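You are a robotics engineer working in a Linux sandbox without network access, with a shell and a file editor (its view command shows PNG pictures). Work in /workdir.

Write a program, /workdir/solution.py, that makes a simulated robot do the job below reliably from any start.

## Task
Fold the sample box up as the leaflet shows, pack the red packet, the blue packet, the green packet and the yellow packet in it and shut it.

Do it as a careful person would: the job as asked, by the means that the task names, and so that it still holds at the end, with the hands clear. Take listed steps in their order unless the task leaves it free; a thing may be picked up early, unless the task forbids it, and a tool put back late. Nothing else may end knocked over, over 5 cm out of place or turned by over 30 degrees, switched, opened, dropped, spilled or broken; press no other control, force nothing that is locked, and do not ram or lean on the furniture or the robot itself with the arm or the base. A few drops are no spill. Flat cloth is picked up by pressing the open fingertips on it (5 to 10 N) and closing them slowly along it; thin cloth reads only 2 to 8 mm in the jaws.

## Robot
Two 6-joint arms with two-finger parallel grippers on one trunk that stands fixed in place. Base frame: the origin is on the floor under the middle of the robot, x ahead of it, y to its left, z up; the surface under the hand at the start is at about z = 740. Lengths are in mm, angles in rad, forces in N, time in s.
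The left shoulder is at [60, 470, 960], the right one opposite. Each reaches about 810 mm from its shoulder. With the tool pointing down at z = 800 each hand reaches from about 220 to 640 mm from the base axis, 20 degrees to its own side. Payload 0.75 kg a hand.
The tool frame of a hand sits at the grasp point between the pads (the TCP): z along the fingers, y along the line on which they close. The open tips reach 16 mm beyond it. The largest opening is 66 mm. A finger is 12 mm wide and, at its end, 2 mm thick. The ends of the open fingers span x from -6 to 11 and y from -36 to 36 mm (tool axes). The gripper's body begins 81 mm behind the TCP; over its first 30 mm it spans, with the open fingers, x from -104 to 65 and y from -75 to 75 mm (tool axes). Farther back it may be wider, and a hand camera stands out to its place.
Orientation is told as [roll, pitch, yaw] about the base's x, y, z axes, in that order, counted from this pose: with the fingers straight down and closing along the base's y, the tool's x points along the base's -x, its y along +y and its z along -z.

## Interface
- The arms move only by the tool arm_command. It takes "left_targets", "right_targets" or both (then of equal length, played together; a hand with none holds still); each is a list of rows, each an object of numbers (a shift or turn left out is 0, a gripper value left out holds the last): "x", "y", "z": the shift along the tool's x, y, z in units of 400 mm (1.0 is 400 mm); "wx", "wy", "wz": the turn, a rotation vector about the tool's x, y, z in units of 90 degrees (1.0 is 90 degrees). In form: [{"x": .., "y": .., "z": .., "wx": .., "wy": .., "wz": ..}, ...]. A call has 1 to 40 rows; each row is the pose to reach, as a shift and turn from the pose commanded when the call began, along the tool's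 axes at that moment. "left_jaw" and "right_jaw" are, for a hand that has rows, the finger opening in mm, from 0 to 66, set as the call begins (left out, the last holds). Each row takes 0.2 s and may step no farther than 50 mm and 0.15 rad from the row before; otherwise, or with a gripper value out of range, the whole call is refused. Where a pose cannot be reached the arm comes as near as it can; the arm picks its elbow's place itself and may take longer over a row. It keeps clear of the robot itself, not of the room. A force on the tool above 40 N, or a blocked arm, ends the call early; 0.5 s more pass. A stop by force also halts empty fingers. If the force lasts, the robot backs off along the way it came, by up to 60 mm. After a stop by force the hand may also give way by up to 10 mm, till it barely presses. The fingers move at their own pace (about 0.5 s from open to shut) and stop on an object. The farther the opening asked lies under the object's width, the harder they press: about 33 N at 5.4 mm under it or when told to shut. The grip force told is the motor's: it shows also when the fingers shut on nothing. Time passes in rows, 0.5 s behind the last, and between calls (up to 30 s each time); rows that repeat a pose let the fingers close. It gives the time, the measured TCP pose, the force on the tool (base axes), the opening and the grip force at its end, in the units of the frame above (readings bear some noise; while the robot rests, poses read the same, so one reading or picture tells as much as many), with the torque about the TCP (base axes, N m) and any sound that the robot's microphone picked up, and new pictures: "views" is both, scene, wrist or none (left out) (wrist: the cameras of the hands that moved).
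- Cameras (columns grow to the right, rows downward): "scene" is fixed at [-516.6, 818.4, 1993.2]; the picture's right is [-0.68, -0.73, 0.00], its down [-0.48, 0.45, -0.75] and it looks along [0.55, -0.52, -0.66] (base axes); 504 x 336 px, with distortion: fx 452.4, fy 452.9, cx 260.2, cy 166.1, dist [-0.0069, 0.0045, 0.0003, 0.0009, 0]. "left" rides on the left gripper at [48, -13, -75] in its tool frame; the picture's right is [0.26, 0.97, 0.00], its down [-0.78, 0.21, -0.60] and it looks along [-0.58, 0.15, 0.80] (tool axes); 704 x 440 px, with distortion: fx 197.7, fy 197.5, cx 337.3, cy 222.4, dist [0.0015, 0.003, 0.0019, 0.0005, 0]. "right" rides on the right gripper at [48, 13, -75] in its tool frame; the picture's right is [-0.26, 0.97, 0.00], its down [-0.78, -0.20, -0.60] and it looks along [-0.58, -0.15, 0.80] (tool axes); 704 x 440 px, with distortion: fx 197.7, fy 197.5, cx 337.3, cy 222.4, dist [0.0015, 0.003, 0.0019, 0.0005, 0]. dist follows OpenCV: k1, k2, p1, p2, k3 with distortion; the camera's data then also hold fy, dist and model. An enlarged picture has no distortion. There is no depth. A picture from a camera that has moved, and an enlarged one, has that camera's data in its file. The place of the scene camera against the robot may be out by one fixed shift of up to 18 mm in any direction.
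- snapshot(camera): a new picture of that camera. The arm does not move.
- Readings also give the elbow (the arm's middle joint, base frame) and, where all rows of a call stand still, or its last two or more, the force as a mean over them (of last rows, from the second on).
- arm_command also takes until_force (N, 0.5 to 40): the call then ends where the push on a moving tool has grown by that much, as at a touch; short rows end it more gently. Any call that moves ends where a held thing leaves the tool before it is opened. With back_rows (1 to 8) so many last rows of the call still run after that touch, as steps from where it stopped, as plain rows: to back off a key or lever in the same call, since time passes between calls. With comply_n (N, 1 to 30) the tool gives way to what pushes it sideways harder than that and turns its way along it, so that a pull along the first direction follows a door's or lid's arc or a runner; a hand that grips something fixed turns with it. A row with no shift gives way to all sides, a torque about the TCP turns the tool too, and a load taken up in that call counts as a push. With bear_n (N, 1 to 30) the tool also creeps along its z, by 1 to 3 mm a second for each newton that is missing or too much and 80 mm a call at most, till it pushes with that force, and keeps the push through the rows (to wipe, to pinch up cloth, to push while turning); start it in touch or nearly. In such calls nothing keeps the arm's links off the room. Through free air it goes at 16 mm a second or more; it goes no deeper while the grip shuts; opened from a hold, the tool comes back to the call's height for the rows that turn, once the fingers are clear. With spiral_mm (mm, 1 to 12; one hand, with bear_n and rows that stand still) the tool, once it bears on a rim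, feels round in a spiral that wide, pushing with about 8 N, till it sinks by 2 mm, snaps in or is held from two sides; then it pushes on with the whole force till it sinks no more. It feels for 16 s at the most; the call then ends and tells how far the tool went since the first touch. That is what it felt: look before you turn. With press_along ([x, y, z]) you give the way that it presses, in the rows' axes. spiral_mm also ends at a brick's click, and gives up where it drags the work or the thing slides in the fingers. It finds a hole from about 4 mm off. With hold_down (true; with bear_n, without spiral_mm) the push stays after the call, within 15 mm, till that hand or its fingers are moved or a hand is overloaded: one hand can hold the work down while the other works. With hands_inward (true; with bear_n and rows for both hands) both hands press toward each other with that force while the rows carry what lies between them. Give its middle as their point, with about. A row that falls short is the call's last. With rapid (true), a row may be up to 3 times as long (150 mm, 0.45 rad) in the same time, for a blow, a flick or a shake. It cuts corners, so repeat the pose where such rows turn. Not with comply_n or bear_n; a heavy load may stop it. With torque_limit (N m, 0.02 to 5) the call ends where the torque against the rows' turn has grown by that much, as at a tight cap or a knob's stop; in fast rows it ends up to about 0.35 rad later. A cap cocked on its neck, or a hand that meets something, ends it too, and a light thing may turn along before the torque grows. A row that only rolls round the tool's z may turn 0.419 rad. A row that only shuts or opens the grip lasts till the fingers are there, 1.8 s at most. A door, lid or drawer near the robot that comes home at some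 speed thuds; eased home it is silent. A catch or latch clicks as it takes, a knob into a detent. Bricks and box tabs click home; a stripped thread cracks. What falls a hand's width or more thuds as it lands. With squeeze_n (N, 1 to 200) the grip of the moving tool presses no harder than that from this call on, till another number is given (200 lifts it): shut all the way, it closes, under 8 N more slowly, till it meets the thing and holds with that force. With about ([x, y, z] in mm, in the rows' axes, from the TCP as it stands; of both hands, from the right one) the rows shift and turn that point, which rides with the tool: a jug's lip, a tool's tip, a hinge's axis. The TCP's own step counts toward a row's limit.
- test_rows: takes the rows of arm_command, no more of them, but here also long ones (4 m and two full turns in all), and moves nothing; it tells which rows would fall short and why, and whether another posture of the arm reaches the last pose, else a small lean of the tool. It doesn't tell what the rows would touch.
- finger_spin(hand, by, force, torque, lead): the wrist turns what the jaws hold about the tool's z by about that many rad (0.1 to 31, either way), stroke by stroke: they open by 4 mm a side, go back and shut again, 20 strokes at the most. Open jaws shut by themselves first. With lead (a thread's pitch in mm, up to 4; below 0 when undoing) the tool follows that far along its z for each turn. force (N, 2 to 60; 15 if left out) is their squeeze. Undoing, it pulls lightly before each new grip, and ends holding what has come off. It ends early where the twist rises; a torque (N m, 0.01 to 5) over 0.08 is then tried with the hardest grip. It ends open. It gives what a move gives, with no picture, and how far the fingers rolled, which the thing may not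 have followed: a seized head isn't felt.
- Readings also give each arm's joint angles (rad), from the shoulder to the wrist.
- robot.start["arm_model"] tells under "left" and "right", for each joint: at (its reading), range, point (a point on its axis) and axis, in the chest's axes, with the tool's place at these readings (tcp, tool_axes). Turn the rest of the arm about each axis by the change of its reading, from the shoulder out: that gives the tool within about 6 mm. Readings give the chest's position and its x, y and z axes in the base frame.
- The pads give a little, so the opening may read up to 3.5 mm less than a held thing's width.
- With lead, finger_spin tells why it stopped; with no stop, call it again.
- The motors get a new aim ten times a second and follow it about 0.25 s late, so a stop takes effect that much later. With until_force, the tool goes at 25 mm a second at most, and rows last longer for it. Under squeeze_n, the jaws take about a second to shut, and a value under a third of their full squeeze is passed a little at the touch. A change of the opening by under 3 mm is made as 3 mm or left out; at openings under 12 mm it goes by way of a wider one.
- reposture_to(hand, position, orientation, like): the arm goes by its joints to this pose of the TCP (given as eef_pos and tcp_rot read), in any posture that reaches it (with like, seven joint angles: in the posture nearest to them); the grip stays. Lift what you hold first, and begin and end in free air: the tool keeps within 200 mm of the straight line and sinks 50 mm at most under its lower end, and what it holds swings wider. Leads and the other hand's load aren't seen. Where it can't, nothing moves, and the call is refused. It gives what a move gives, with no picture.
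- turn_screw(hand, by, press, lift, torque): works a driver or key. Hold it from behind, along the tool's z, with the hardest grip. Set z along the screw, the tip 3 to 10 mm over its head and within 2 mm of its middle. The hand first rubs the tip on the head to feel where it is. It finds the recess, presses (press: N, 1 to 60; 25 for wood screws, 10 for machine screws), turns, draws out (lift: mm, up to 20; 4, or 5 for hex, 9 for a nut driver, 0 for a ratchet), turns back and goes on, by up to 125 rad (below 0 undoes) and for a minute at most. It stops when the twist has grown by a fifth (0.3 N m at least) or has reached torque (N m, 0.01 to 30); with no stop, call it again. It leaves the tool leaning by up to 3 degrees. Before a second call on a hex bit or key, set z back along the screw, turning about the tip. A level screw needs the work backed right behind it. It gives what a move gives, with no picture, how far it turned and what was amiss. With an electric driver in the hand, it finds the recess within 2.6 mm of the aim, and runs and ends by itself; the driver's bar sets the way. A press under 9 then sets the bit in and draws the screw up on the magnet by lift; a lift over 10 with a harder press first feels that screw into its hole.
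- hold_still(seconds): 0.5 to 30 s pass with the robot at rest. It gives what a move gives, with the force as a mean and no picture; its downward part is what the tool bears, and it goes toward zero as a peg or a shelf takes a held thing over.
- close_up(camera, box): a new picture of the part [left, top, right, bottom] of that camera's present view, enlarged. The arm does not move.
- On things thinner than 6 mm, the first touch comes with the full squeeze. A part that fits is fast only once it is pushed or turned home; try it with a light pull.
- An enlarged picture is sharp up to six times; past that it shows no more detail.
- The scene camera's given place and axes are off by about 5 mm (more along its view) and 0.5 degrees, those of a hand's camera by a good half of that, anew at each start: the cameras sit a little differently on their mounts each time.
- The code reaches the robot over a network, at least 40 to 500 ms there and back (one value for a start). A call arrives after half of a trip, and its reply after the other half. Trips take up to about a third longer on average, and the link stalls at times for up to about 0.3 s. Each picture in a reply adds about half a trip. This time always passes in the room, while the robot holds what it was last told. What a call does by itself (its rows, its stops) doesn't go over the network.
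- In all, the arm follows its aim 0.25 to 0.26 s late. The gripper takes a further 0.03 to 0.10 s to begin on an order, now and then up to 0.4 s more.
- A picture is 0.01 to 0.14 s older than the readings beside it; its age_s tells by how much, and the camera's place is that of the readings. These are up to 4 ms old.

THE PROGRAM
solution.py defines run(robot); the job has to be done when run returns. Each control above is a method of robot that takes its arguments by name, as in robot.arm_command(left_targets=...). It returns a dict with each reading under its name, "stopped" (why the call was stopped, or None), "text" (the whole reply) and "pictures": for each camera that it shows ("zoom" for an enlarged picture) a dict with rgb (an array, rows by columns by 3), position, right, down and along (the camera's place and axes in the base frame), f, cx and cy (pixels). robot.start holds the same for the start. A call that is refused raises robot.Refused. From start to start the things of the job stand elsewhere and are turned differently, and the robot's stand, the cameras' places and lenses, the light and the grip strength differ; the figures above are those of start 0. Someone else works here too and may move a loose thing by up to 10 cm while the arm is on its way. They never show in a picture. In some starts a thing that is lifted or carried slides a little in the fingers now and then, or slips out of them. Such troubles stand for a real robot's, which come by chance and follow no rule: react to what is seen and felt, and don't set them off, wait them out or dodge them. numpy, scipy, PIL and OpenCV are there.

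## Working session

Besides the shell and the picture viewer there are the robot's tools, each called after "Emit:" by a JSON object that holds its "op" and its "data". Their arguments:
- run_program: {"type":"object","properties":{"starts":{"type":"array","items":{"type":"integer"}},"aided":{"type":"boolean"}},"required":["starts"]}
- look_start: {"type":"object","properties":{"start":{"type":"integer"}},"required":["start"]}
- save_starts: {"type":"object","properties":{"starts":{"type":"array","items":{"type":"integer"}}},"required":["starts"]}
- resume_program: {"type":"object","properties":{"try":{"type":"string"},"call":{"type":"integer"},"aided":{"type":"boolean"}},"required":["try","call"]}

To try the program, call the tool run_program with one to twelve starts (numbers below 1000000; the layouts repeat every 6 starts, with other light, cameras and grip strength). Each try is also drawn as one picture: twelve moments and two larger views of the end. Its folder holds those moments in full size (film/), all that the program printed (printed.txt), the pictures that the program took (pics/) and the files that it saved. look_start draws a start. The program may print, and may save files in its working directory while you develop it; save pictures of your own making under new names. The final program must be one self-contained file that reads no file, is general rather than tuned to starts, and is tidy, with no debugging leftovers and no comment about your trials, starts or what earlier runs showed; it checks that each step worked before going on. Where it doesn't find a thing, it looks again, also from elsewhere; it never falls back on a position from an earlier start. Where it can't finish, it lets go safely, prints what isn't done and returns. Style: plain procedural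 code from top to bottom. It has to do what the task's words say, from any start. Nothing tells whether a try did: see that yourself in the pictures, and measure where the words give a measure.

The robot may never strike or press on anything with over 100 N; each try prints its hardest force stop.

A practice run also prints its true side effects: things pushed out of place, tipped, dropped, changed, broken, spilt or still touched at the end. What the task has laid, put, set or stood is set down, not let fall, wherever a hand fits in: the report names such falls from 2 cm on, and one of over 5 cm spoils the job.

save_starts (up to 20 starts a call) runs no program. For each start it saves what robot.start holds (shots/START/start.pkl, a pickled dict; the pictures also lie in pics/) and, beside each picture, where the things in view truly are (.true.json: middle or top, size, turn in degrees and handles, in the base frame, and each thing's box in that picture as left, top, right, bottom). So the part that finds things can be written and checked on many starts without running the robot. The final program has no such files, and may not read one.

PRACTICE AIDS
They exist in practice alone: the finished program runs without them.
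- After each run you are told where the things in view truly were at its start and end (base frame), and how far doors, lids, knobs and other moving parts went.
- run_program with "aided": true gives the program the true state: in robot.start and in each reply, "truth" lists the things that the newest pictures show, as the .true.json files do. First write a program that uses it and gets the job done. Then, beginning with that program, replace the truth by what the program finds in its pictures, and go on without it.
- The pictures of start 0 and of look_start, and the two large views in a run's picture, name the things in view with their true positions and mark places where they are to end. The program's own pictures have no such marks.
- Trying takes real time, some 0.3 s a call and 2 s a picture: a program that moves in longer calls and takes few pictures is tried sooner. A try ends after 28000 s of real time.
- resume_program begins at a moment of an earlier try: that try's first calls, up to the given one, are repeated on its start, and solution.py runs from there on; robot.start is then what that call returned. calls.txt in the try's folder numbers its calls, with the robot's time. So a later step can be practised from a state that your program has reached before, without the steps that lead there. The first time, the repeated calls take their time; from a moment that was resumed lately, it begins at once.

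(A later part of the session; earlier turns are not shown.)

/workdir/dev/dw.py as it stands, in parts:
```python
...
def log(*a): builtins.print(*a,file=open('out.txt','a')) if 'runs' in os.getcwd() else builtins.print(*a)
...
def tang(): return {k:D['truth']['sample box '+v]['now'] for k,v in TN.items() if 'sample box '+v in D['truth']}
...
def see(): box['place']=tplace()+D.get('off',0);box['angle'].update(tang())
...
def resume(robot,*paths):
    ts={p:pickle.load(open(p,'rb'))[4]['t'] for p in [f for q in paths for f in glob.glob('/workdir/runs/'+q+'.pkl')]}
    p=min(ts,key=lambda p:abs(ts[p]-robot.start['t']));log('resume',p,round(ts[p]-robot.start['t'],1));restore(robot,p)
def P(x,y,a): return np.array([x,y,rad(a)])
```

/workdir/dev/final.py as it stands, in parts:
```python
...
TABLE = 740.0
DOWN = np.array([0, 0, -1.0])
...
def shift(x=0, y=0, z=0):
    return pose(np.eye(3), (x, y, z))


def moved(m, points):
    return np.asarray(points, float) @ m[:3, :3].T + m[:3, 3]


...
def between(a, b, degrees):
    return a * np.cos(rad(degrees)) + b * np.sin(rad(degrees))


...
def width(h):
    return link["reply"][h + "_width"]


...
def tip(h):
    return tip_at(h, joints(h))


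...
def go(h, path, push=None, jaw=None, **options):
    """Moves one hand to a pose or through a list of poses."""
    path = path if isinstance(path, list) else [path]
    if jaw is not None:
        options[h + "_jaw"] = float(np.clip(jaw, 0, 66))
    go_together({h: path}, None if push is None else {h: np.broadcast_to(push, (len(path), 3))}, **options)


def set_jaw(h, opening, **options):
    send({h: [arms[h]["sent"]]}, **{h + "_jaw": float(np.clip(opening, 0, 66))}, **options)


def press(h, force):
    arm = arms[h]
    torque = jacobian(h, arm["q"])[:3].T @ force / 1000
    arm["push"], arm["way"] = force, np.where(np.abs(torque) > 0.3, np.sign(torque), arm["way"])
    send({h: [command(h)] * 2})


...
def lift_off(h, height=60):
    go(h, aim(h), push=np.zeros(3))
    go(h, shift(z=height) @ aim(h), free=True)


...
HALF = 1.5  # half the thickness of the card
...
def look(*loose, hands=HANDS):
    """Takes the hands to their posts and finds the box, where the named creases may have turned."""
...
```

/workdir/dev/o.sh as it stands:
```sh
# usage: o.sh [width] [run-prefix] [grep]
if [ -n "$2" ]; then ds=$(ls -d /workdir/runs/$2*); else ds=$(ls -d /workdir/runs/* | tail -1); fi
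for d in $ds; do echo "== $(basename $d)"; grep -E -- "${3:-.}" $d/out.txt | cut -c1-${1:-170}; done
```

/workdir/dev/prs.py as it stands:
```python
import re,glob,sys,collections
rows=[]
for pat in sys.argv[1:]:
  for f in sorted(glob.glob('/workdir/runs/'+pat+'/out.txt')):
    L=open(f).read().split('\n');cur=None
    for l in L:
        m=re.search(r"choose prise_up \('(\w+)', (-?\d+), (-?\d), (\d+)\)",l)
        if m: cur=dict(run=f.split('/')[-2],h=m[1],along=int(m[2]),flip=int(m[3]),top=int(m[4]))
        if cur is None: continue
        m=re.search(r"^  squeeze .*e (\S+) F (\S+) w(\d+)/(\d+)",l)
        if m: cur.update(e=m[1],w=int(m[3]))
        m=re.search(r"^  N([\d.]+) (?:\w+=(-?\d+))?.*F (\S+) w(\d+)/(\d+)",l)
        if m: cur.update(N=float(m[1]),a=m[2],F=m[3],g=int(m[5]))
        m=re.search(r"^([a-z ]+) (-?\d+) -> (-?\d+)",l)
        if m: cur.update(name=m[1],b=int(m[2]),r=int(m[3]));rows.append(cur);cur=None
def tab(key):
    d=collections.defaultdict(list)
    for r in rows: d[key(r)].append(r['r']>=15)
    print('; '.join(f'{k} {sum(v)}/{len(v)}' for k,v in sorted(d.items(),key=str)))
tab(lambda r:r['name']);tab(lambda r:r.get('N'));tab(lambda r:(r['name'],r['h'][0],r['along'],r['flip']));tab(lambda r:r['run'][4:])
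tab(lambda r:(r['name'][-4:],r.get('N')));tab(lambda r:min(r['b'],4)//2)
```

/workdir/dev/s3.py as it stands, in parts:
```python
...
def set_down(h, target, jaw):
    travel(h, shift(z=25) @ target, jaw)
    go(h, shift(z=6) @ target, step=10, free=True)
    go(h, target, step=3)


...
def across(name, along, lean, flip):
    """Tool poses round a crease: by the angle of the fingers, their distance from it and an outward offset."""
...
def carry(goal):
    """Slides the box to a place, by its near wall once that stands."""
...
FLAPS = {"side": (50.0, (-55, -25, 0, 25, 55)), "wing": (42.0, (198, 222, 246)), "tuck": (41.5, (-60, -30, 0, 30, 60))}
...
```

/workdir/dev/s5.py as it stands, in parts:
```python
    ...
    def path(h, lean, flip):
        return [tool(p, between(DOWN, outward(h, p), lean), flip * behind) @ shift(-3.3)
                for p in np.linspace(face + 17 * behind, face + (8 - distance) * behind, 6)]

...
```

Emit:
{"op": "run_program", "data": {"starts": [48,49,50,51,52,53], "aided": true}}

```text
start 48: the program ran to its end; ended at 1899 s after 707 calls; force stops 0; side effects: none; picture: runs/090_start48/film.png
truly, at the start (base frame, mm): sample box middle [478.0, 32.0, 741.0], turned -2.0 degrees; red packet middle [391.0, -224.0, 753.0], turned 9.0 degrees; sample box inside top [478.0, 34.0, 743.0], turned -2.0 degrees; blue packet middle [383.0, -301.0, 753.0], turned -2.0 degrees; green packet middle [496.0, -220.0, 753.0], turned 4.0 degrees; yellow packet middle [574.0, -291.0, 753.0], turned -6.0 degrees; sample box left side middle [351.0, 37.0, 741.0], turned to 0.0 degrees (shut 90.0, open 0.0); sample box left back ear middle [356.0, 144.0, 741.0], turned to 0.0 degrees (shut 90.0, open 0.0); sample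 box left front ear middle [347.0, -70.0, 741.0], turned to -0.0 degrees (shut 90.0, open 0.0); sample box back wall middle [482.0, 139.0, 741.0], turned to -0.0 degrees (shut 90.0, open 0.0); sample box left lid wing middle [370.0, 248.0, 741.0], turned to 0.0 degrees (shut 90.0, open 0.0); sample box front wall middle [474.0, -74.0, 741.0], turned to -0.0 degrees (shut 90.0, open 0.0); sample box wall top middle [472.0, -103.0, 741.0], turned to -0.0 degrees (shut 90.0, open 0.0); sample box lid middle [486.0, 240.0, 741.0], turned to 0.0 degrees (shut 90.0, open 0.0); sample box inner wall middle [471.0, -131.0, 741.0], turned to -0.0 degrees (shut 90.0, open 0.0); sample box right side middle [604.0, 27.0, 741.0], turned to 0.0 degrees (shut 90.0, open 0.0)
truly, at the end (base frame, mm): sample box wall top middle [429.0, -95.0, 792.0], turned to 87.4 degrees (shut 90.0, open 0.0); sample box lid flap middle [427.0, -87.0, 777.0], turned to 89.0 degrees (shut 90.0, open 0.0); sample box front wall middle [430.0, -99.0, 767.0], turned to 89.4 degrees (shut 90.0, open 0.0); sample box lid middle [407.0, -12.0, 795.0], turned to 90.2 degrees (shut 90.0, open 0.0); sample box left lid wing middle [313.0, -42.0, 776.0], turned to 87.8 degrees (shut 90.0, open 0.0); sample box right side middle [507.0, 7.0, 767.0], turned to 89.5 degrees (shut 90.0, open 0.0); sample box left side middle [311.0, -46.0, 767.0], turned to 89.5 degrees (shut 90.0, open 0.0); sample box back wall middle [387.0, 60.0, 767.0], turned to 87.3 degrees (shut 90.0, open 0.0)
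truly, parts that move: sample box left side turns from 90 (shut) to 0 (open) degrees: 0 at the start, 0 to 136.5 on the way, 89.5 at the end; sample box left back ear turns from 90 (shut) to 0 (open) degrees: 0 at the start, -2.9 to 141.8 on the way, 89.4 at the end; sample box left front ear turns from 90 (shut) to 0 (open) degrees: -0 at the start, -2.8 to 147.4 on the way, 89.6 at the end; sample box back wall turns from 90 (shut) to 0 (open) degrees: -0 at the start, -1.7 to 90.5 on the way, 87.3 at the end; sample box left lid wing turns from 90 (shut) to 0 (open) degrees: 0 at the start, 0 to 141.7 on the way, 87.8 at the end; sample box front wall turns from 90 (shut) to 0 (open) degrees: -0 at the start, -3.7 to 90.6 on the way, 89.4 at the end; sample box wall top turns from 90 (shut) to 0 (open) degrees: -0 at the start, -0.6 to 98.4 on the way, 87.4 at the end; sample box lid turns from 90 (shut) to 0 (open) degrees: 0 at the start, -0.8 to 92.3 on the way, 90.2 at the end
The box is folded, packed and shut.

start 49: the program ran to its end; ended at 3184 s after 1231 calls; force stops 0; side effects: none; picture: runs/090_start49/film.png
truly, at the start (base frame, mm): sample box middle [414.0, 0.0, 741.0], turned 2.0 degrees; red packet middle [400.0, -215.0, 753.0], turned 3.0 degrees; sample box inside top [413.0, 2.0, 743.0], turned 2.0 degrees; blue packet middle [336.0, -303.0, 753.0], turned 5.0 degrees; green packet middle [517.0, -230.0, 753.0], turned -2.0 degrees; yellow packet middle [477.0, -335.0, 753.0], turned 14.0 degrees; sample box left side middle [287.0, -4.0, 741.0], turned to 0.0 degrees (shut 90.0, open 0.0); sample box left back ear middle [283.0, 102.0, 741.0], turned to 0.0 degrees (shut 90.0, open 0.0); sample box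 inner wall middle [419.0, -162.0, 741.0], turned to -0.0 degrees (shut 90.0, open 0.0); sample box left front ear middle [291.0, -111.0, 741.0], turned to -0.0 degrees (shut 90.0, open 0.0); sample box wall top middle [418.0, -135.0, 741.0], turned to -0.0 degrees (shut 90.0, open 0.0); sample box back wall middle [410.0, 107.0, 741.0], turned to -0.0 degrees (shut 90.0, open 0.0); sample box front wall middle [417.0, -106.0, 741.0], turned to -0.0 degrees (shut 90.0, open 0.0); sample box left lid wing middle [290.0, 208.0, 741.0], turned to 0.0 degrees (shut 90.0, open 0.0); sample box lid middle [406.0, 209.0, 741.0], turned to 0.0 degrees (shut 90.0, open 0.0); sample box right side middle [540.0, 5.0, 741.0], turned to 0.0 degrees (shut 90.0, open 0.0)
truly, at the end (base frame, mm): sample box middle [470.0, 22.0, 742.0], turned 13.0 degrees; red packet middle [400.0, -215.0, 753.0], turned 3.0 degrees; sample box inside top [470.0, 24.0, 743.0], turned 13.0 degrees; blue packet middle [336.0, -303.0, 753.0], turned 5.0 degrees; green packet middle [517.0, -230.0, 753.0], turned -2.0 degrees; yellow packet middle [477.0, -335.0, 753.0], turned 14.0 degrees; sample box wall top middle [487.0, -55.0, 792.0], turned to 89.4 degrees (shut 90.0, open 0.0); sample box lid flap middle [404.0, 320.0, 742.0], turned to 0.1 degrees (shut 90.0, open 0.0); sample box left lid wing middle [328.0, 207.0, 761.0], turned to 85.2 degrees (shut 90.0, open 0.0); sample box front wall middle [488.0, -58.0, 767.0], turned to 89.4 degrees (shut 90.0, open 0.0); sample box right lid wing middle [521.0, 250.0, 761.0], turned to 85.7 degrees (shut 90.0, open 0.0); sample box inner wall middle [487.0, -51.0, 767.0], turned to 89.8 degrees (shut 90.0, open 0.0); sample box lid middle [425.0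, 225.0, 741.0], turned to 0.0 degrees (shut 90.0, open 0.0); sample box left side middle [371.0, 0.0, 767.0], turned to 89.8 degrees (shut 90.0, open 0.0); sample box back wall middle [447.0, 126.0, 742.0], turned to -0.0 degrees (shut 90.0, open 0.0); sample box right back ear middle [525.0, 119.0, 767.0], turned to 79.3 degrees (shut 90.0, open 0.0)
truly, parts that move: sample box left side turns from 90 (shut) to 0 (open) degrees: 0 at the start, 0 to 136.9 on the way, 89.8 at the end; sample box left back ear turns from 90 (shut) to 0 (open) degrees: 0 at the start, -3.6 to 140.4 on the way, 82.3 at the end; sample box inner wall turns from 90 (shut) to 0 (open) degrees: -0 at the start, -0 to 109.1 on the way, 89.8 at the end; sample box left front ear turns from 90 (shut) to 0 (open) degrees: -0 at the start, -3.4 to 142.5 on the way, 89.6 at the end; sample box wall top turns from 90 (shut) to 0 (open) degrees: -0 at the start, -0.1 to 98.3 on the way, 89.4 at the end; sample box back wall turns from 90 (shut) to 0 (open) degrees: -0 at the start, -1.8 to 0.4 on the way, -0 at the end; sample box front wall turns from 90 (shut) to 0 (open) degrees: -0 at the start, -3.5 to 90.6 on the way, 89.4 at the end; sample box left lid wing turns from 90 (shut) to 0 (open) degrees: 0 at the start, 0 to 143.9 on the way, 85.2 at the end
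stand_up: the tuck would not stand up
stand_up: the tuck would not stand up
stand_up: the tuck would not stand up
stand_up: the tuck would not stand up
Not done: crease the tuck; raise the lid; pack the packets; shut the box

start 50: the program ran to its end; ended at 1466 s after 559 calls; force stops 0; side effects: none; picture: runs/090_start50/film.png
truly, at the start (base frame, mm): sample box middle [459.0, 32.0, 741.0], turned 0.0 degrees; red packet middle [394.0, -263.0, 753.0], turned 4.0 degrees; sample box inside top [459.0, 34.0, 743.0], turned 0.0 degrees; blue packet middle [415.0, -341.0, 753.0], turned -5.0 degrees; green packet middle [582.0, -241.0, 753.0], turned 7.0 degrees; yellow packet middle [524.0, -324.0, 753.0], turned 4.0 degrees; sample box left side middle [333.0, 32.0, 741.0], turned to 0.0 degrees (shut 90.0, open 0.0); sample box left back ear middle [333.0, 138.0, 741.0], turned to 0.0 degrees (shut 90.0, open 0.0); sample box left front ear middle [333.0, -76.0, 741.0], turned to -0.0 degrees (shut 90.0, open 0.0); sample box back wall middle [459.0, 139.0, 741.0], turned to -0.0 degrees (shut 90.0, open 0.0); sample box front wall middle [460.0, -75.0, 741.0], turned to -0.0 degrees (shut 90.0, open 0.0); sample box wall top middle [460.0, -103.0, 741.0], turned to -0.0 degrees (shut 90.0, open 0.0); sample box left lid wing middle [343.0, 243.0, 741.0], turned to 0.0 degrees (shut 90.0, open 0.0); sample box inner wall middle [460.0, -131.0, 741.0], turned to -0.0 degrees (shut 90.0, open 0.0); sample box lid middle [459.0, 240.0, 741.0], turned to 0.0 degrees (shut 90.0, open 0.0); sample box right side middle [586.0, 32.0, 741.0], turned to 0.0 degrees (shut 90.0, open 0.0)
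truly, at the end (base frame, mm): sample box wall top middle [427.0, -95.0, 792.0], turned to 89.2 degrees (shut 90.0, open 0.0); sample box lid flap middle [425.0, -87.0, 775.0], turned to 88.2 degrees (shut 90.0, open 0.0); sample box front wall middle [428.0, -98.0, 767.0], turned to 89.4 degrees (shut 90.0, open 0.0); sample box lid middle [406.0, -11.0, 793.0], turned to 91.2 degrees (shut 90.0, open 0.0); sample box left lid wing middle [312.0, -39.0, 774.0], turned to 87.8 degrees (shut 90.0, open 0.0); sample box right side middle [506.0, 7.0, 767.0], turned to 89.5 degrees (shut 90.0, open 0.0); sample box left side middle [309.0, -43.0, 767.0], turned to 89.6 degrees (shut 90.0, open 0.0); sample box back wall middle [387.0, 62.0, 767.0], turned to 87.3 degrees (shut 90.0, open 0.0); leaflet middle [798.0, -71.0, 873.0], turned -98.0 degrees
truly, parts that move: sample box left side turns from 90 (shut) to 0 (open) degrees: 0 at the start, 0 to 136.4 on the way, 89.6 at the end; sample box left back ear turns from 90 (shut) to 0 (open) degrees: 0 at the start, -2.9 to 143.1 on the way, 89.4 at the end; sample box left front ear turns from 90 (shut) to 0 (open) degrees: -0 at the start, -2.8 to 145.4 on the way, 89.6 at the end; sample box back wall turns from 90 (shut) to 0 (open) degrees: -0 at the start, -1.7 to 90.5 on the way, 87.3 at the end; sample box front wall turns from 90 (shut) to 0 (open) degrees: -0 at the start, -4.2 to 90.6 on the way, 89.4 at the end; sample box wall top turns from 90 (shut) to 0 (open) degrees: -0 at the start, -0.5 to 98.4 on the way, 89.2 at the end; sample box left lid wing turns from 90 (shut) to 0 (open) degrees: 0 at the start, 0 to 143.8 on the way, 87.8 at the end; sample box inner wall turns from 90 (shut) to 0 (open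) degrees: -0 at the start, -0 to 106.6 on the way, 90 at the end
The box is folded, packed and shut.

start 51: the program ran to its end; ended at 1551 s after 572 calls; force stops 0; side effects: none; picture: runs/090_start51/film.png
truly, at the start (base frame, mm): sample box middle [424.0, -20.0, 741.0], turned -6.0 degrees; red packet middle [396.0, -264.0, 753.0], turned -5.0 degrees; sample box inside top [424.0, -19.0, 743.0], turned -6.0 degrees; blue packet middle [323.0, -343.0, 753.0], turned 10.0 degrees; green packet middle [527.0, -253.0, 753.0], turned 28.0 degrees; yellow packet middle [515.0, -344.0, 753.0], turned 9.0 degrees; sample box left side middle [298.0, -8.0, 741.0], turned to 0.0 degrees (shut 90.0, open 0.0); sample box left back ear middle [309.0, 98.0, 741.0], turned to 0.0 degrees (shut 90.0, open 0.0); sample box back wall middle [435.0, 86.0, 741.0], turned to -0.0 degrees (shut 90.0, open 0.0); sample box left front ear middle [288.0, -115.0, 741.0], turned to -0.0 degrees (shut 90.0, open 0.0); sample box front wall middle [414.0, -126.0, 741.0], turned to -0.0 degrees (shut 90.0, open 0.0); sample box wall top middle [411.0, -155.0, 741.0], turned to -0.0 degrees (shut 90.0, open 0.0); sample box left lid wing middle [329.0, 202.0, 741.0], turned to 0.0 degrees (shut 90.0, open 0.0); sample box lid middle [445.0, 187.0, 741.0], turned to 0.0 degrees (shut 90.0, open 0.0); sample box right side middle [550.0, -33.0, 741.0], turned to 0.0 degrees (shut 90.0, open 0.0); sample box inner wall middle [408.0, -182.0, 741.0], turned to -0.0 degrees (shut 90.0, open 0.0)
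truly, at the end (base frame, mm): sample box wall top middle [420.0, -91.0, 792.0], turned to 89.3 degrees (shut 90.0, open 0.0); sample box lid flap middle [418.0, -83.0, 773.0], turned to 87.7 degrees (shut 90.0, open 0.0); sample box front wall middle [421.0, -95.0, 767.0], turned to 89.4 degrees (shut 90.0, open 0.0); sample box inner wall middle [419.0, -88.0, 767.0], turned to 89.9 degrees (shut 90.0, open 0.0); sample box lid middle [398.0, -9.0, 792.0], turned to 91.9 degrees (shut 90.0, open 0.0); sample box left lid wing middle [304.0, -37.0, 773.0], turned to 87.8 degrees (shut 90.0, open 0.0); sample box left side middle [301.0, -41.0, 767.0], turned to 89.5 degrees (shut 90.0, open 0.0); sample box right side middle [498.0, 11.0, 767.0], turned to 89.5 degrees (shut 90.0, open 0.0); sample box back wall middle [379.0, 65.0, 767.0], turned to 87.4 degrees (shut 90.0, open 0.0)
truly, parts that move: sample box left side turns from 90 (shut) to 0 (open) degrees: 0 at the start, 0 to 136.8 on the way, 89.5 at the end; sample box left back ear turns from 90 (shut) to 0 (open) degrees: 0 at the start, -3.3 to 142.5 on the way, 89.4 at the end; sample box back wall turns from 90 (shut) to 0 (open) degrees: -0 at the start, -2 to 90.5 on the way, 87.4 at the end; sample box left front ear turns from 90 (shut) to 0 (open) degrees: -0 at the start, -3.2 to 147.7 on the way, 89.6 at the end; sample box front wall turns from 90 (shut) to 0 (open) degrees: -0 at the start, -5.9 to 90.6 on the way, 89.4 at the end; sample box wall top turns from 90 (shut) to 0 (open) degrees: -0 at the start, -1.4 to 98.5 on the way, 89.3 at the end; sample box left lid wing turns from 90 (shut) to 0 (open) degrees: 0 at the start, 0 to 145.1 on the way, 87.8 at the end; sample box lid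 turns from 90 (shut) to 0 (open) degrees: 0 at the start, -0.7 to 92.9 on the way, 91.9 at the end
The box is folded, packed and shut.

start 52: the program ran to its end; ended at 1942 s after 769 calls; force stops 0; side effects: none; picture: runs/090_start52/film.png
truly, at the start (base frame, mm): sample box middle [369.0, 242.0, 741.0], turned 43.0 degrees; red packet middle [400.0, -16.0, 753.0], turned 22.0 degrees; sample box inside top [368.0, 243.0, 743.0], turned 43.0 degrees; blue packet middle [493.0, -61.0, 753.0], turned 70.0 degrees; green packet middle [516.0, 71.0, 753.0], turned 43.0 degrees; yellow packet middle [564.0, 16.0, 753.0], turned 44.0 degrees; sample box right side middle [462.0, 328.0, 741.0], turned to 0.0 degrees (shut 90.0, open 0.0); sample box left front ear middle [350.0, 77.0, 741.0], turned to -0.0 degrees (shut 90.0, open 0.0); sample box back wall middle [297.0, 320.0, 741.0], turned to -0.0 degrees (shut 90.0, open 0.0); sample box front wall middle [442.0, 164.0, 741.0], turned to -0.0 degrees (shut 90.0, open 0.0); sample box right back ear middle [390.0, 406.0, 741.0], turned to 0.0 degrees (shut 90.0, open 0.0); sample box wall top middle [461.0, 143.0, 741.0], turned to -0.0 degrees (shut 90.0, open 0.0); sample box right front ear middle [535.0, 250.0, 741.0], turned to -0.0 degrees (shut 90.0, open 0.0); sample box left side middle [276.0, 156.0, 741.0], turned to 0.0 degrees (shut 90.0, open 0.0); leaflet middle [546.0, 482.0, 873.0], turned -43.0 degrees; sample box inner wall middle [480.0, 123.0, 741.0], turned to -0.0 degrees (shut 90.0, open 0.0)
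truly, at the end (base frame, mm): sample box wall top middle [427.0, -94.0, 792.0], turned to 85.9 degrees (shut 90.0, open 0.0); sample box lid flap middle [425.0, -86.0, 774.0], turned to 88.1 degrees (shut 90.0, open 0.0); sample box front wall middle [428.0, -97.0, 767.0], turned to 89.4 degrees (shut 90.0, open 0.0); sample box lid middle [404.0, -11.0, 793.0], turned to 91.4 degrees (shut 90.0, open 0.0); sample box left side middle [308.0, -46.0, 767.0], turned to 89.5 degrees (shut 90.0, open 0.0); sample box right side middle [504.0, 9.0, 767.0], turned to 89.5 degrees (shut 90.0, open 0.0); leaflet middle [546.0, 482.0, 873.0], turned -43.0 degrees; sample box back wall middle [384.0, 61.0, 767.0], turned to 87.4 degrees (shut 90.0, open 0.0)
truly, parts that move: sample box right side turns from 90 (shut) to 0 (open) degrees: 0 at the start, 0 to 139.2 on the way, 89.5 at the end; sample box left front ear turns from 90 (shut) to 0 (open) degrees: -0 at the start, -2.9 to 149.5 on the way, 89.6 at the end; sample box back wall turns from 90 (shut) to 0 (open) degrees: -0 at the start, -1.9 to 90.5 on the way, 87.4 at the end; sample box front wall turns from 90 (shut) to 0 (open) degrees: -0 at the start, -5.3 to 90.6 on the way, 89.4 at the end; sample box right back ear turns from 90 (shut) to 0 (open) degrees: 0 at the start, -6.8 to 134.8 on the way, 89.4 at the end; sample box wall top turns from 90 (shut) to 0 (open) degrees: -0 at the start, -0.8 to 98.6 on the way, 85.9 at the end; sample box right front ear turns from 90 (shut) to 0 (open) degrees: -0 at the start, -6.8 to 139 on the way, 89.6 at the end; sample box left side turns from 90 (shut) to 0 (open) degrees: 0 at the start, 0 to 136.6 on the way, 89.5 at the end
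The box is folded, packed and shut.

start 53: the program ran to its end; ended at 1726 s after 647 calls; force stops 0; side effects: none; picture: runs/090_start53/film.png
truly, at the start (base frame, mm): sample box middle [434.0, 31.0, 741.0], turned 5.0 degrees; red packet middle [390.0, -234.0, 753.0], turned 2.0 degrees; sample box inside top [434.0, 33.0, 743.0], turned 5.0 degrees; blue packet middle [394.0, -327.0, 753.0], turned -23.0 degrees; green packet middle [519.0, -279.0, 753.0], turned 6.0 degrees; yellow packet middle [525.0, -378.0, 753.0], turned 19.0 degrees; sample box left side middle [308.0, 20.0, 741.0], turned to 0.0 degrees (shut 90.0, open 0.0); sample box left front ear middle [317.0, -87.0, 741.0], turned to -0.0 degrees (shut 90.0, open 0.0); sample box left back ear middle [298.0, 126.0, 741.0], turned to 0.0 degrees (shut 90.0, open 0.0); sample box front wall middle [443.0, -75.0, 741.0], turned to -0.0 degrees (shut 90.0, open 0.0); sample box wall top middle [446.0, -104.0, 741.0], turned to -0.0 degrees (shut 90.0, open 0.0); sample box back wall middle [424.0, 137.0, 741.0], turned to -0.0 degrees (shut 90.0, open 0.0); sample box inner wall middle [448.0, -131.0, 741.0], turned to -0.0 degrees (shut 90.0, open 0.0); sample box left lid wing middle [299.0, 232.0, 741.0], turned to 0.0 degrees (shut 90.0, open 0.0); sample box lid middle [415.0, 239.0, 741.0], turned to 0.0 degrees (shut 90.0, open 0.0); sample box right side middle [560.0, 42.0, 741.0], turned to 0.0 degrees (shut 90.0, open 0.0)
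truly, at the end (base frame, mm): sample box wall top middle [420.0, -94.0, 792.0], turned to 86.8 degrees (shut 90.0, open 0.0); sample box lid flap middle [418.0, -86.0, 775.0], turned to 88.2 degrees (shut 90.0, open 0.0); sample box front wall middle [421.0, -97.0, 767.0], turned to 89.4 degrees (shut 90.0, open 0.0); sample box lid middle [400.0, -11.0, 793.0], turned to 91.2 degrees (shut 90.0, open 0.0); sample box left lid wing middle [306.0, -38.0, 774.0], turned to 87.8 degrees (shut 90.0, open 0.0); sample box right side middle [500.0, 7.0, 767.0], turned to 89.5 degrees (shut 90.0, open 0.0); sample box left side middle [303.0, -42.0, 767.0], turned to 89.5 degrees (shut 90.0, open 0.0); sample box back wall middle [381.0, 63.0, 767.0], turned to 87.3 degrees (shut 90.0, open 0.0); leaflet middle [747.0, 8.0, 873.0], turned -90.0 degrees
truly, parts that move: sample box left side turns from 90 (shut) to 0 (open) degrees: 0 at the start, 0 to 137 on the way, 89.5 at the end; sample box left front ear turns from 90 (shut) to 0 (open) degrees: -0 at the start, -3.5 to 146.3 on the way, 89.6 at the end; sample box left back ear turns from 90 (shut) to 0 (open) degrees: 0 at the start, -3.7 to 143 on the way, 89.4 at the end; sample box front wall turns from 90 (shut) to 0 (open) degrees: -0 at the start, -4.7 to 90.6 on the way, 89.4 at the end; sample box wall top turns from 90 (shut) to 0 (open) degrees: -0 at the start, -0.9 to 98.2 on the way, 86.8 at the end; sample box back wall turns from 90 (shut) to 0 (open) degrees: -0 at the start, -2 to 90.5 on the way, 87.3 at the end; sample box inner wall turns from 90 (shut) to 0 (open) degrees: -0 at the start, -0.4 to 110.1 on the way, 92.4 at the end; sample box left lid wing turns from 90 (shut) to 0 (open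) degrees: 0 at the start, 0 to 143.5 on the way, 87.8 at the end
The box is folded, packed and shut.
```

```bash
cd /workdir; sh dev/o.sh 150 090 'MISHAP|DONE|horn out|STOP.*force'; python3 dev/prs.py '090*'; awk '/STEP 10/{f=1} f' runs/090_start49/out.txt | cut -c1-150 | head -34
```

```text
== 090_start48
 horn out lid=80 tuck=96 box 408,-19,15 l: e -3,1,-4 F -2,6,2 w0/6 r: e -1,1,-1 F 5,2,-2 w20/0 t1846
DONE
== 090_start49
MISHAP stand_up the tuck would not stand up c701
MISHAP stand_up the tuck would not stand up c871
MISHAP stand_up the tuck would not stand up c1050
MISHAP stand_up the tuck would not stand up c1231
NOT DONE crease the tuck
== 090_start50
 horn out tuck=96 box 407,-17,14 l: e -3,0,-5 F -1,2,2 w0/0 r: e -1,1,-1 F 7,2,-2 w19/0 t1416
DONE
== 090_start51
 horn out lid=79 tuck=96 box 398,-14,15 l: e -6,0,-3 F -2,3,2 w0/3 r: e -2,1,-0 F 6,1,-2 w19/0 t1498
DONE
== 090_start52
 horn out lid=82 tuck=94 box 404,-14,15 l: e -3,2,-5 F -2,5,2 w0/12 r: e 1,2,1 F 5,2,-2 w19/0 t1889
DONE
== 090_start53
 horn out back=90 lid=81 tuck=95 box 401,-17,14 l: e -3,-1,-6 F -2,5,3 w0/9 r: e 1,2,0 F 6,2,-3 w19/0 t1674
DONE
far side 7/11; far wing 6/9; near side 6/8; near wing 6/23; tuck 5/54
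10.5 18/44; 12.0 8/26; 13.5 1/16; 9.0 3/19
('far side', 'l', 0, 1) 4/5; ('far side', 'l', 25, 1) 3/6; ('far wing', 'l', 222, 1) 6/9; ('near side', 'l', 0, -1) 4/6; ('near side', 'l', 25, -1) 2/2; ('near wing', 'l', 198, 1) 6/22; ('near wing', 'l', 222, -1) 0/1; ('tuck', 'l', -30, -1) 0/2; ('tuck', 'l', -30, 1) 0/3; ('tuck', 'l', -60, -1) 0/8; ('tuck', 'l', -60, 1) 3/38; ('tuck', 'l', 0, -1) 0/1; ('tuck', 'l', 0, 1) 2/2
start48 5/15; start49 5/62; start50 5/6; start51 5/5; start52 5/10; start53 5/7
('side', 10.5) 7/12; ('side', 12.0) 4/5; ('side', 9.0) 2/2; ('tuck', 10.5) 4/17; ('tuck', 12.0) 1/13; ('tuck', 13.5) 0/12; ('tuck', 9.0) 0/12; ('wing', 10.5) 7/15; ('wing', 12.0) 3/8; ('wing', 13.5) 1/4; ('wing', 9.0) 1/5
-1 3/25; -2 0/29; 0 19/43; 1 1/1; 2 7/7
=== STEP 10 crease the tuck
checkpoint 10 call 533 t1388
  choose prise_up ('left', -60, 1, 42) 2.4
  squeeze  box 464,0,15 l: e -2,1,-3 F 1,-2,10 w60/6 t1405
  N10.5 tuck=7 box 464,0,15 l: e -2,1,-3 F -2,4,23 w59/9 t1407
  top tuck=0 box 464,1,15 l: e -2,-3,-8 F -1,0,17 w42/0 t1413
look err 0.5,-0.8,0.2 nbe-3 top-8 inner+8 | 0.0 |  box 466,-1,15 c547 t1426 r1152 cpu17
tuck 0 -> -0
  choose prise_up ('left', -60, 1, 42) 2.4
  squeeze  box 466,0,15 l: e -2,1,-3 F 2,-2,10 w60/7 t1443
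  N12 tuck=7 box 466,0,15 l: e -2,1,-3 F -2,3,21 w59/11 t1445
  top tuck=0 box 465,2,15 l: e -2,-3,-8 F -2,1,17 w42/0 t1451
look err 0.5,-0.8,0.2 nbe-3 top-8 inner+8 tuck-2 | 0.0 |  box 467,-1,15 c561 t1463 r1181 cpu17
tuck -0 -> -1
  choose prise_up ('left', -30, -1, 42) 2.4
  squeeze  box 467,0,15 l: e -2,1,-3 F 1,-1,10 w60/7 t1477
  N9 tuck=6 box 467,0,15 l: e -2,1,-4 F -4,4,22 w60/9 t1479
  top tuck=0 box 466,1,15 l: e -3,-3,-9 F -0,1,16 w43/0 t1485
look err 0.5,-0.3,0.1 nbe-3 top-8 inner+8 | 0.0 |  box 468,-1,15 c575 t1494 r1207 cpu17
tuck -1 -> -0
  choose prise_up ('left', -60, -1, 42) 2.4
  squeeze  box 468,0,15 l: e -2,1,-3 F 1,-1,10 w60/6 t1508
  N13.5 tuck=7 box 468,0,15 l: e -2,1,-3 F -3,2,23 w60/11 t1510
  top tuck=0 box 467,2,15 l: e -3,-4,-8 F -1,1,17 w43/0 t1516
look err -0.3,-0.3,0.1 nbe-3 top-8 inner+8 | 0.0 |  box 470,-1,15 c589 t1525 r1233 cpu18
tuck -0 -> -1
  choose prise_up ('left', 0, -1, 42) 2.4
  squeeze  box 469,0,15 l: e -2,-0,-3 F 3,-2,10 w62/5 t1539
  N10.5 tuck=7 box 469,0,15 l: e -1,0,-4 F -2,3,22 w61/9 t1541
  top tuck=0 box 469,2,15 l: e -2,-4,-9 F -0,-1,17 w42/0 t1547
look err -0.3,-1.3,0.2 nbe-3 top-8 inner+8 | 0.0 |  box 470,2,15 c603 t1557 r1258 cpu18
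tuck -1 -> -1
  choose prise_up ('left', -60, 1, 42) 2.4
  squeeze  box 469,3,15 l: e -3,1,-3 F 1,-1,9 w60/7 t1574
```

```bash
cd /workdir && for d in runs/090*; do echo $d; grep -h -E "^(near|far) (side|wing) [0-9-]+ ->|^tuck [0-9-]+ ->" $d/out.txt | awk '{k=$1" "$2; if($1=="tuck"){k="tuck";b=$4}else{b=$5}; if(k!=p){printf " | %s:",k;p=k}; printf " %s",b} END{print ""}'; done
```

```text
runs/090_start48
 | far side: 29 70 81 | near side: 29 67 80 | far wing: 13 40 86 | near wing: -1 0 0 -1 -2 -1 -1 5 31 70 85 | tuck: 2 28 60 83
runs/090_start49
 | far side: 1 16 43 81 | near side: -0 17 25 72 81 | far wing: 10 39 87 | near wing: 0 -0 0 1 1 4 40 85 | tuck: -0 -1 -0 -1 -1 -1 -1 -1 -1 -0 -2 -2 -4 -3 -3 -4 -3 -4 -4 -4 -3 -3 -4 -4 -4 -3 -2 -3 -3 -2 -2 -4 -4 -4 -4 -2 -3 -2 -3 -2 -3 -2 -3 -4 -4 -4 -4 -4
runs/090_start50
 | far side: 25 68 81 | near side: 1 30 66 80 | far wing: 17 29 70 86 | near wing: 32 71 86 | tuck: 28 58 84
runs/090_start51
 | far side: 30 68 82 | near side: 32 66 80 | far wing: 45 88 | near wing: 42 87 | tuck: 20 53 88
runs/090_start52
 | far side: 11 36 83 | near side: 30 66 80 | far wing: 0 26 57 84 | near wing: -1 1 -1 26 73 86 | tuck: 27 70 87
runs/090_start53
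 | far side: -0 10 34 61 81 | near side: 28 66 81 | far wing: 25 53 86 | near wing: 28 70 86 | tuck: 17 16 17 18 19 30 65 88
```

```bash
cd /workdir && cat > dev/x2.py <<'EOF'
import sys;sys.path.insert(0,'/workdir/dev')
from dw import *
import dw
def setup(name,along,flip):
    length=FLAPS[name[-4:]][0];angle=0
    def arc(jaw):
        at=across(name,along,0,flip)
        foot=min(jaw,63)-length
        return lambda a: at(90+a,between(HALF,foot,a)+1,jaw/2+0.3+between(-foot,HALF,a))
    return arc
def ends(h,flip):
    p=tip(h);return [moved(p,(3.3,s*width(h)/2,1))[2]-TABLE for s in (flip,-flip)]
def rock(name,h,along,flip):
    arc=setup(name,along,flip);set_down(h,shift(z=3)@arc(66)(-6),66);press(h,12*DOWN);out=[]
    for a in (-6,-5,-4,-3,-2,-1,0,1,2):
        go(h,arc(66)(a),rest=2);o,i=ends(h,flip);out.append(f"{a}:{o:.1f}/{i:.1f}")
    log('rock',name,along,flip,'outer/inner',*out);lift_off(h,30)
def prise(name,h,along,flip,tilt,squeeze,force=30,stop=16,first=12):
    arc=setup(name,along,flip);set_down(h,arc(66)(tilt),66);press(h,first*DOWN)
    e0=ends(h,flip);set_jaw(h,44,squeeze_n=5);e1=ends(h,flip);w=width(h);at=arc(max(w,42));out=[]
    go(h,at(0),push=force*DOWN,rate=0.04);out.append(f"0:{tang()[name]:.0f}")
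    go(h,at(2),rate=0.02,squeeze_n=squeeze);out.append(f"2:{tang()[name]:.0f}")
    for a in range(4,stop+1,2):
        go(h,[at(a-1),at(a)]);t=tang()[name];out.append(f"{a}:{t:.0f}/w{width(h):.0f}")
        if t<2: break
    log(f"tilt{tilt} N{squeeze} P{force} ends {e0[0]:.1f}/{e0[1]:.1f} {e1[0]:.1f}/{e1[1]:.1f} w{w:.0f}",*out)
    go(h,at(max(0,a-6)),push=10*DOWN);set_jaw(h,66);go(h,shift(z=30)@at(0),push=np.zeros(3),step=12);see();log('   rest',tang()[name])
EOF
cat > solution.py <<'EOF'
exec(open('/workdir/dev/x2.py').read())
@guarded
def run(robot):
    resume(robot,'090_start49/ck_10');carry(P(472,0,15));look();see()
    rock('tuck','left',-60,1)
    for tilt in (-2.4,-3.4,-4.4,-5.4):
        prise('tuck','left',-60,1,tilt,11)
        if tang()['tuck']>1.5: break
EOF
```

```text
(no output)
```

Emit:
{"op": "resume_program", "data": {"try": "090_start49", "call": 533, "aided": true}}

```text
start 49: the program ran to its end; ended at 1462 s after 48 calls; force stops 0; side effects: none; picture: runs/091_start49/film.png
truly, at the start (base frame, mm): sample box middle [414.0, 0.0, 741.0], turned 2.0 degrees; red packet middle [400.0, -215.0, 753.0], turned 3.0 degrees; sample box inside top [413.0, 2.0, 743.0], turned 2.0 degrees; blue packet middle [336.0, -303.0, 753.0], turned 5.0 degrees; green packet middle [517.0, -230.0, 753.0], turned -2.0 degrees; yellow packet middle [477.0, -335.0, 753.0], turned 14.0 degrees; sample box left side middle [287.0, -4.0, 741.0], turned to 0.0 degrees (shut 90.0, open 0.0); sample box left back ear middle [283.0, 102.0, 741.0], turned to 0.0 degrees (shut 90.0, open 0.0); sample box inner wall middle [419.0, -162.0, 741.0], turned to -0.0 degrees (shut 90.0, open 0.0); sample box left front ear middle [291.0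, -111.0, 741.0], turned to -0.0 degrees (shut 90.0, open 0.0); sample box wall top middle [418.0, -135.0, 741.0], turned to -0.0 degrees (shut 90.0, open 0.0); sample box back wall middle [410.0, 107.0, 741.0], turned to -0.0 degrees (shut 90.0, open 0.0); sample box front wall middle [417.0, -106.0, 741.0], turned to -0.0 degrees (shut 90.0, open 0.0); sample box left lid wing middle [290.0, 208.0, 741.0], turned to 0.0 degrees (shut 90.0, open 0.0); sample box lid middle [406.0, 209.0, 741.0], turned to 0.0 degrees (shut 90.0, open 0.0); sample box right side middle [540.0, 5.0, 741.0], turned to 0.0 degrees (shut 90.0, open 0.0)
truly, at the end (base frame, mm): sample box middle [468.0, -5.0, 741.0], turned 16.0 degrees; red packet middle [400.0, -215.0, 753.0], turned 3.0 degrees; sample box inside top [467.0, -4.0, 743.0], turned 16.0 degrees; blue packet middle [336.0, -303.0, 753.0], turned 5.0 degrees; green packet middle [517.0, -230.0, 753.0], turned -2.0 degrees; yellow packet middle [477.0, -335.0, 753.0], turned 14.0 degrees; sample box lid flap middle [386.0, 289.0, 744.0], turned to 8.2 degrees (shut 90.0, open 0.0); sample box left lid wing middle [316.0, 172.0, 761.0], turned to 85.5 degrees (shut 90.0, open 0.0); sample box lid middle [412.0, 196.0, 741.0], turned to -0.0 degrees (shut 90.0, open 0.0); sample box right lid wing middle [506.0, 225.0, 761.0], turned to 85.9 degrees (shut 90.0, open 0.0); sample box back wall middle [439.0, 98.0, 741.0], turned to -0.0 degrees (shut 90.0, open 0.0); sample box left back ear middle [375.0, 54.0, 766.0], turned to 82.6 degrees (shut 90.0, open 0.0); sample box right back ear middle [517.0, 95.0, 767.0], turned to 79.7 degrees (shut 90.0, open 0.0); sample box wall top middle [489.0, -81.0, 792.0], turned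 to 89.5 degrees (shut 90.0, open 0.0); sample box left side middle [370.0, -32.0, 767.0], turned to 90.4 degrees (shut 90.0, open 0.0); sample box front wall middle [490.0, -84.0, 767.0], turned to 89.4 degrees (shut 90.0, open 0.0)
truly, parts that move: sample box left side turns from 90 (shut) to 0 (open) degrees: 0 at the start, 0 to 136.9 on the way, 90.4 at the end; sample box left back ear turns from 90 (shut) to 0 (open) degrees: 0 at the start, -3.6 to 140.4 on the way, 82.6 at the end; sample box inner wall turns from 90 (shut) to 0 (open) degrees: -0 at the start, -0 to 109.1 on the way, 89.7 at the end; sample box left front ear turns from 90 (shut) to 0 (open) degrees: -0 at the start, -3.4 to 142.5 on the way, 89.6 at the end; sample box wall top turns from 90 (shut) to 0 (open) degrees: -0 at the start, -0.1 to 98.3 on the way, 89.5 at the end; sample box back wall turns from 90 (shut) to 0 (open) degrees: -0 at the start, -1.8 to 0.4 on the way, -0 at the end; sample box front wall turns from 90 (shut) to 0 (open) degrees: -0 at the start, -3.5 to 90.6 on the way, 89.4 at the end; sample box left lid wing turns from 90 (shut) to 0 (open) degrees: 0 at the start, 0 to 143.9 on the way, 85.5 at the end
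```

```bash
cd /workdir && sh dev/o.sh 220 091
```

```text
== 091_start49
resume /workdir/runs/090_start49/ck_10.pkl -0.2
look err 0.3,0.4,0.2 nbe-3 front-2 top-8 inner+8 | 0.0 |  box 465,-2,15 c535 t1388 r981 cpu1
rock tuck -60 1 outer/inner -6:-1.5/5.5 -5:-1.4/4.1 -4:-1.4/3.1 -3:-1.4/1.7 -2:-0.6/1.4 -1:0.3/1.4 0:1.5/1.7 1:2.8/1.5 2:3.8/1.5
tilt-2.4 N11 P30 ends -1.2/1.4 -0.9/1.6 w60 0:4 2:7 4:10/w59 6:12/w59 8:15/w59 10:0/w46
   rest 0.3
tilt-3.4 N11 P30 ends -1.5/2.4 -1.6/1.2 w53 0:4 2:6 4:10/w53 6:12/w53 8:14/w52 10:17/w52 12:19/w52 14:22/w52 16:24/w52
   rest 8.2
```

```bash
cd /workdir; cat > solution.py <<'EOF'
exec(open('/workdir/dev/x2.py').read())
@guarded
def run(robot):
    resume(robot,'090_start49/ck_10');carry(P(472,0,15));look();see()
    for tilt,N in ((-2.4,15),(-2.4,19),(-3.1,7),(-3.1,8.5),(-3.1,10),(-3.1,12)):
        prise('tuck','left',-60,1,tilt,N,stop=12)
        if tang()['tuck']>1.5: break
EOF
sed -i 's|out.append(f"{a}:{t:.0f}/w{width(h):.0f}")|out.append(f"{a}:{t:.0f}/w{width(h):.0f}/{link['"'reply'"'][h+'"'_grip_force'"']:.0f}")|' dev/x2.py; grep -n "out.append(f\"{a}:{t" dev/x2.py
```

```text
24:        go(h,[at(a-1),at(a)]);t=tang()[name];out.append(f"{a}:{t:.0f}/w{width(h):.0f}/{link['reply'][h+'_grip_force']:.0f}")
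```

Emit:
{"op": "resume_program", "data": {"try": "090_start49", "call": 533, "aided": true}}

```text
start 49: the program ran to its end; ended at 1417 s after 17 calls; force stops 0; side effects: none; picture: runs/092_start49/film.png
truly, at the start (base frame, mm): sample box middle [414.0, 0.0, 741.0], turned 2.0 degrees; red packet middle [400.0, -215.0, 753.0], turned 3.0 degrees; sample box inside top [413.0, 2.0, 743.0], turned 2.0 degrees; blue packet middle [336.0, -303.0, 753.0], turned 5.0 degrees; green packet middle [517.0, -230.0, 753.0], turned -2.0 degrees; yellow packet middle [477.0, -335.0, 753.0], turned 14.0 degrees; sample box left side middle [287.0, -4.0, 741.0], turned to 0.0 degrees (shut 90.0, open 0.0); sample box left back ear middle [283.0, 102.0, 741.0], turned to 0.0 degrees (shut 90.0, open 0.0); sample box inner wall middle [419.0, -162.0, 741.0], turned to -0.0 degrees (shut 90.0, open 0.0); sample box left front ear middle [291.0, -111.0, 741.0], turned to -0.0 degrees (shut 90.0, open 0.0); sample box wall top middle [418.0, -135.0, 741.0], turned to -0.0 degrees (shut 90.0, open 0.0); sample box back wall middle [410.0, 107.0, 741.0], turned to -0.0 degrees (shut 90.0, open 0.0); sample box front wall middle [417.0, -106.0, 741.0], turned to -0.0 degrees (shut 90.0, open 0.0); sample box left lid wing middle [290.0, 208.0, 741.0], turned to 0.0 degrees (shut 90.0, open 0.0); sample box lid middle [406.0, 209.0, 741.0], turned to 0.0 degrees (shut 90.0, open 0.0); sample box right side middle [540.0, 5.0, 741.0], turned to 0.0 degrees (shut 90.0, open 0.0)
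truly, at the end (base frame, mm): sample box middle [469.0, -8.0, 742.0], turned 16.0 degrees; red packet middle [400.0, -215.0, 753.0], turned 3.0 degrees; sample box inside top [469.0, -7.0, 743.0], turned 16.0 degrees; blue packet middle [336.0, -303.0, 753.0], turned 5.0 degrees; green packet middle [517.0, -230.0, 753.0], turned -2.0 degrees; yellow packet middle [477.0, -335.0, 753.0], turned 14.0 degrees; sample box lid flap middle [387.0, 285.0, 744.0], turned to 5.5 degrees (shut 90.0, open 0.0); sample box left lid wing middle [317.0, 169.0, 761.0], turned to 85.5 degrees (shut 90.0, open 0.0); sample box lid middle [413.0, 192.0, 741.0], turned to 0.0 degrees (shut 90.0, open 0.0); sample box right lid wing middle [507.0, 222.0, 761.0], turned to 85.9 degrees (shut 90.0, open 0.0); sample box back wall middle [440.0, 94.0, 742.0], turned to -0.0 degrees (shut 90.0, open 0.0); sample box left back ear middle [376.0, 51.0, 766.0], turned to 82.6 degrees (shut 90.0, open 0.0); sample box right back ear middle [518.0, 92.0, 767.0], turned to 79.7 degrees (shut 90.0, open 0.0); sample box wall top middle [490.0, -84.0, 792.0], turned to 89.5 degrees (shut 90.0, open 0.0); sample box left side middle [372.0, -36.0, 767.0], turned to 90.4 degrees (shut 90.0, open 0.0); sample box front wall middle [491.0, -87.0, 767.0], turned to 89.4 degrees (shut 90.0, open 0.0)
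truly, parts that move: sample box left side turns from 90 (shut) to 0 (open) degrees: 0 at the start, 0 to 90.4 on the way, 90.4 at the end; sample box left back ear turns from 90 (shut) to 0 (open) degrees: 0 at the start, 0 to 82.7 on the way, 82.6 at the end; sample box inner wall turns from 90 (shut) to 0 (open) degrees: -0 at the start, -0 to 89.7 on the way, 89.7 at the end; sample box left front ear turns from 90 (shut) to 0 (open) degrees: -0 at the start, -0 to -0 on the way, -0 at the end; sample box wall top turns from 90 (shut) to 0 (open) degrees: -0 at the start, -0 to 89.5 on the way, 89.5 at the end; sample box back wall turns from 90 (shut) to 0 (open) degrees: -0 at the start, -0 to -0 on the way, -0 at the end; sample box front wall turns from 90 (shut) to 0 (open) degrees: -0 at the start, -0 to 89.4 on the way, 89.4 at the end; sample box left lid wing turns from 90 (shut) to 0 (open) degrees: 0 at the start, 0 to 85.6 on the way, 85.5 at the end
```

```bash
cd /workdir && sh dev/o.sh 220 092
```

```text
== 092_start49
resume /workdir/runs/090_start49/ck_10.pkl -0.2
look err 0.3,0.0,0.2 nbe-3 top-8 inner+8 | 0.0 |  box 465,-2,15 c535 t1388 r2 cpu1
tilt-2.4 N15 P30 ends -1.3/1.4 -1.1/1.3 w59 0:4 2:7 4:9/w59/14 6:12/w59/13 8:15/w58/13 10:18/w58/14 12:20/w58/14
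   rest 5.5
```

```bash
cd /workdir && cat > solution.py <<'EOF'
exec(open('/workdir/dev/x2.py').read())
@guarded
def run(robot):
    resume(robot,'090_start49/ck_10');carry(P(472,0,15));look();see()
    for tilt,N in ((-1.2,19),(-1.2,15),(-1.8,19),(-1.8,15),(-3.1,7),(-3.1,8.5),(-3.1,10),(-3.1,12)):
        prise('tuck','left',-60,1,tilt,N,stop=12)
        if tang()['tuck']>1.5: break
EOF
```

```text
(no output)
```

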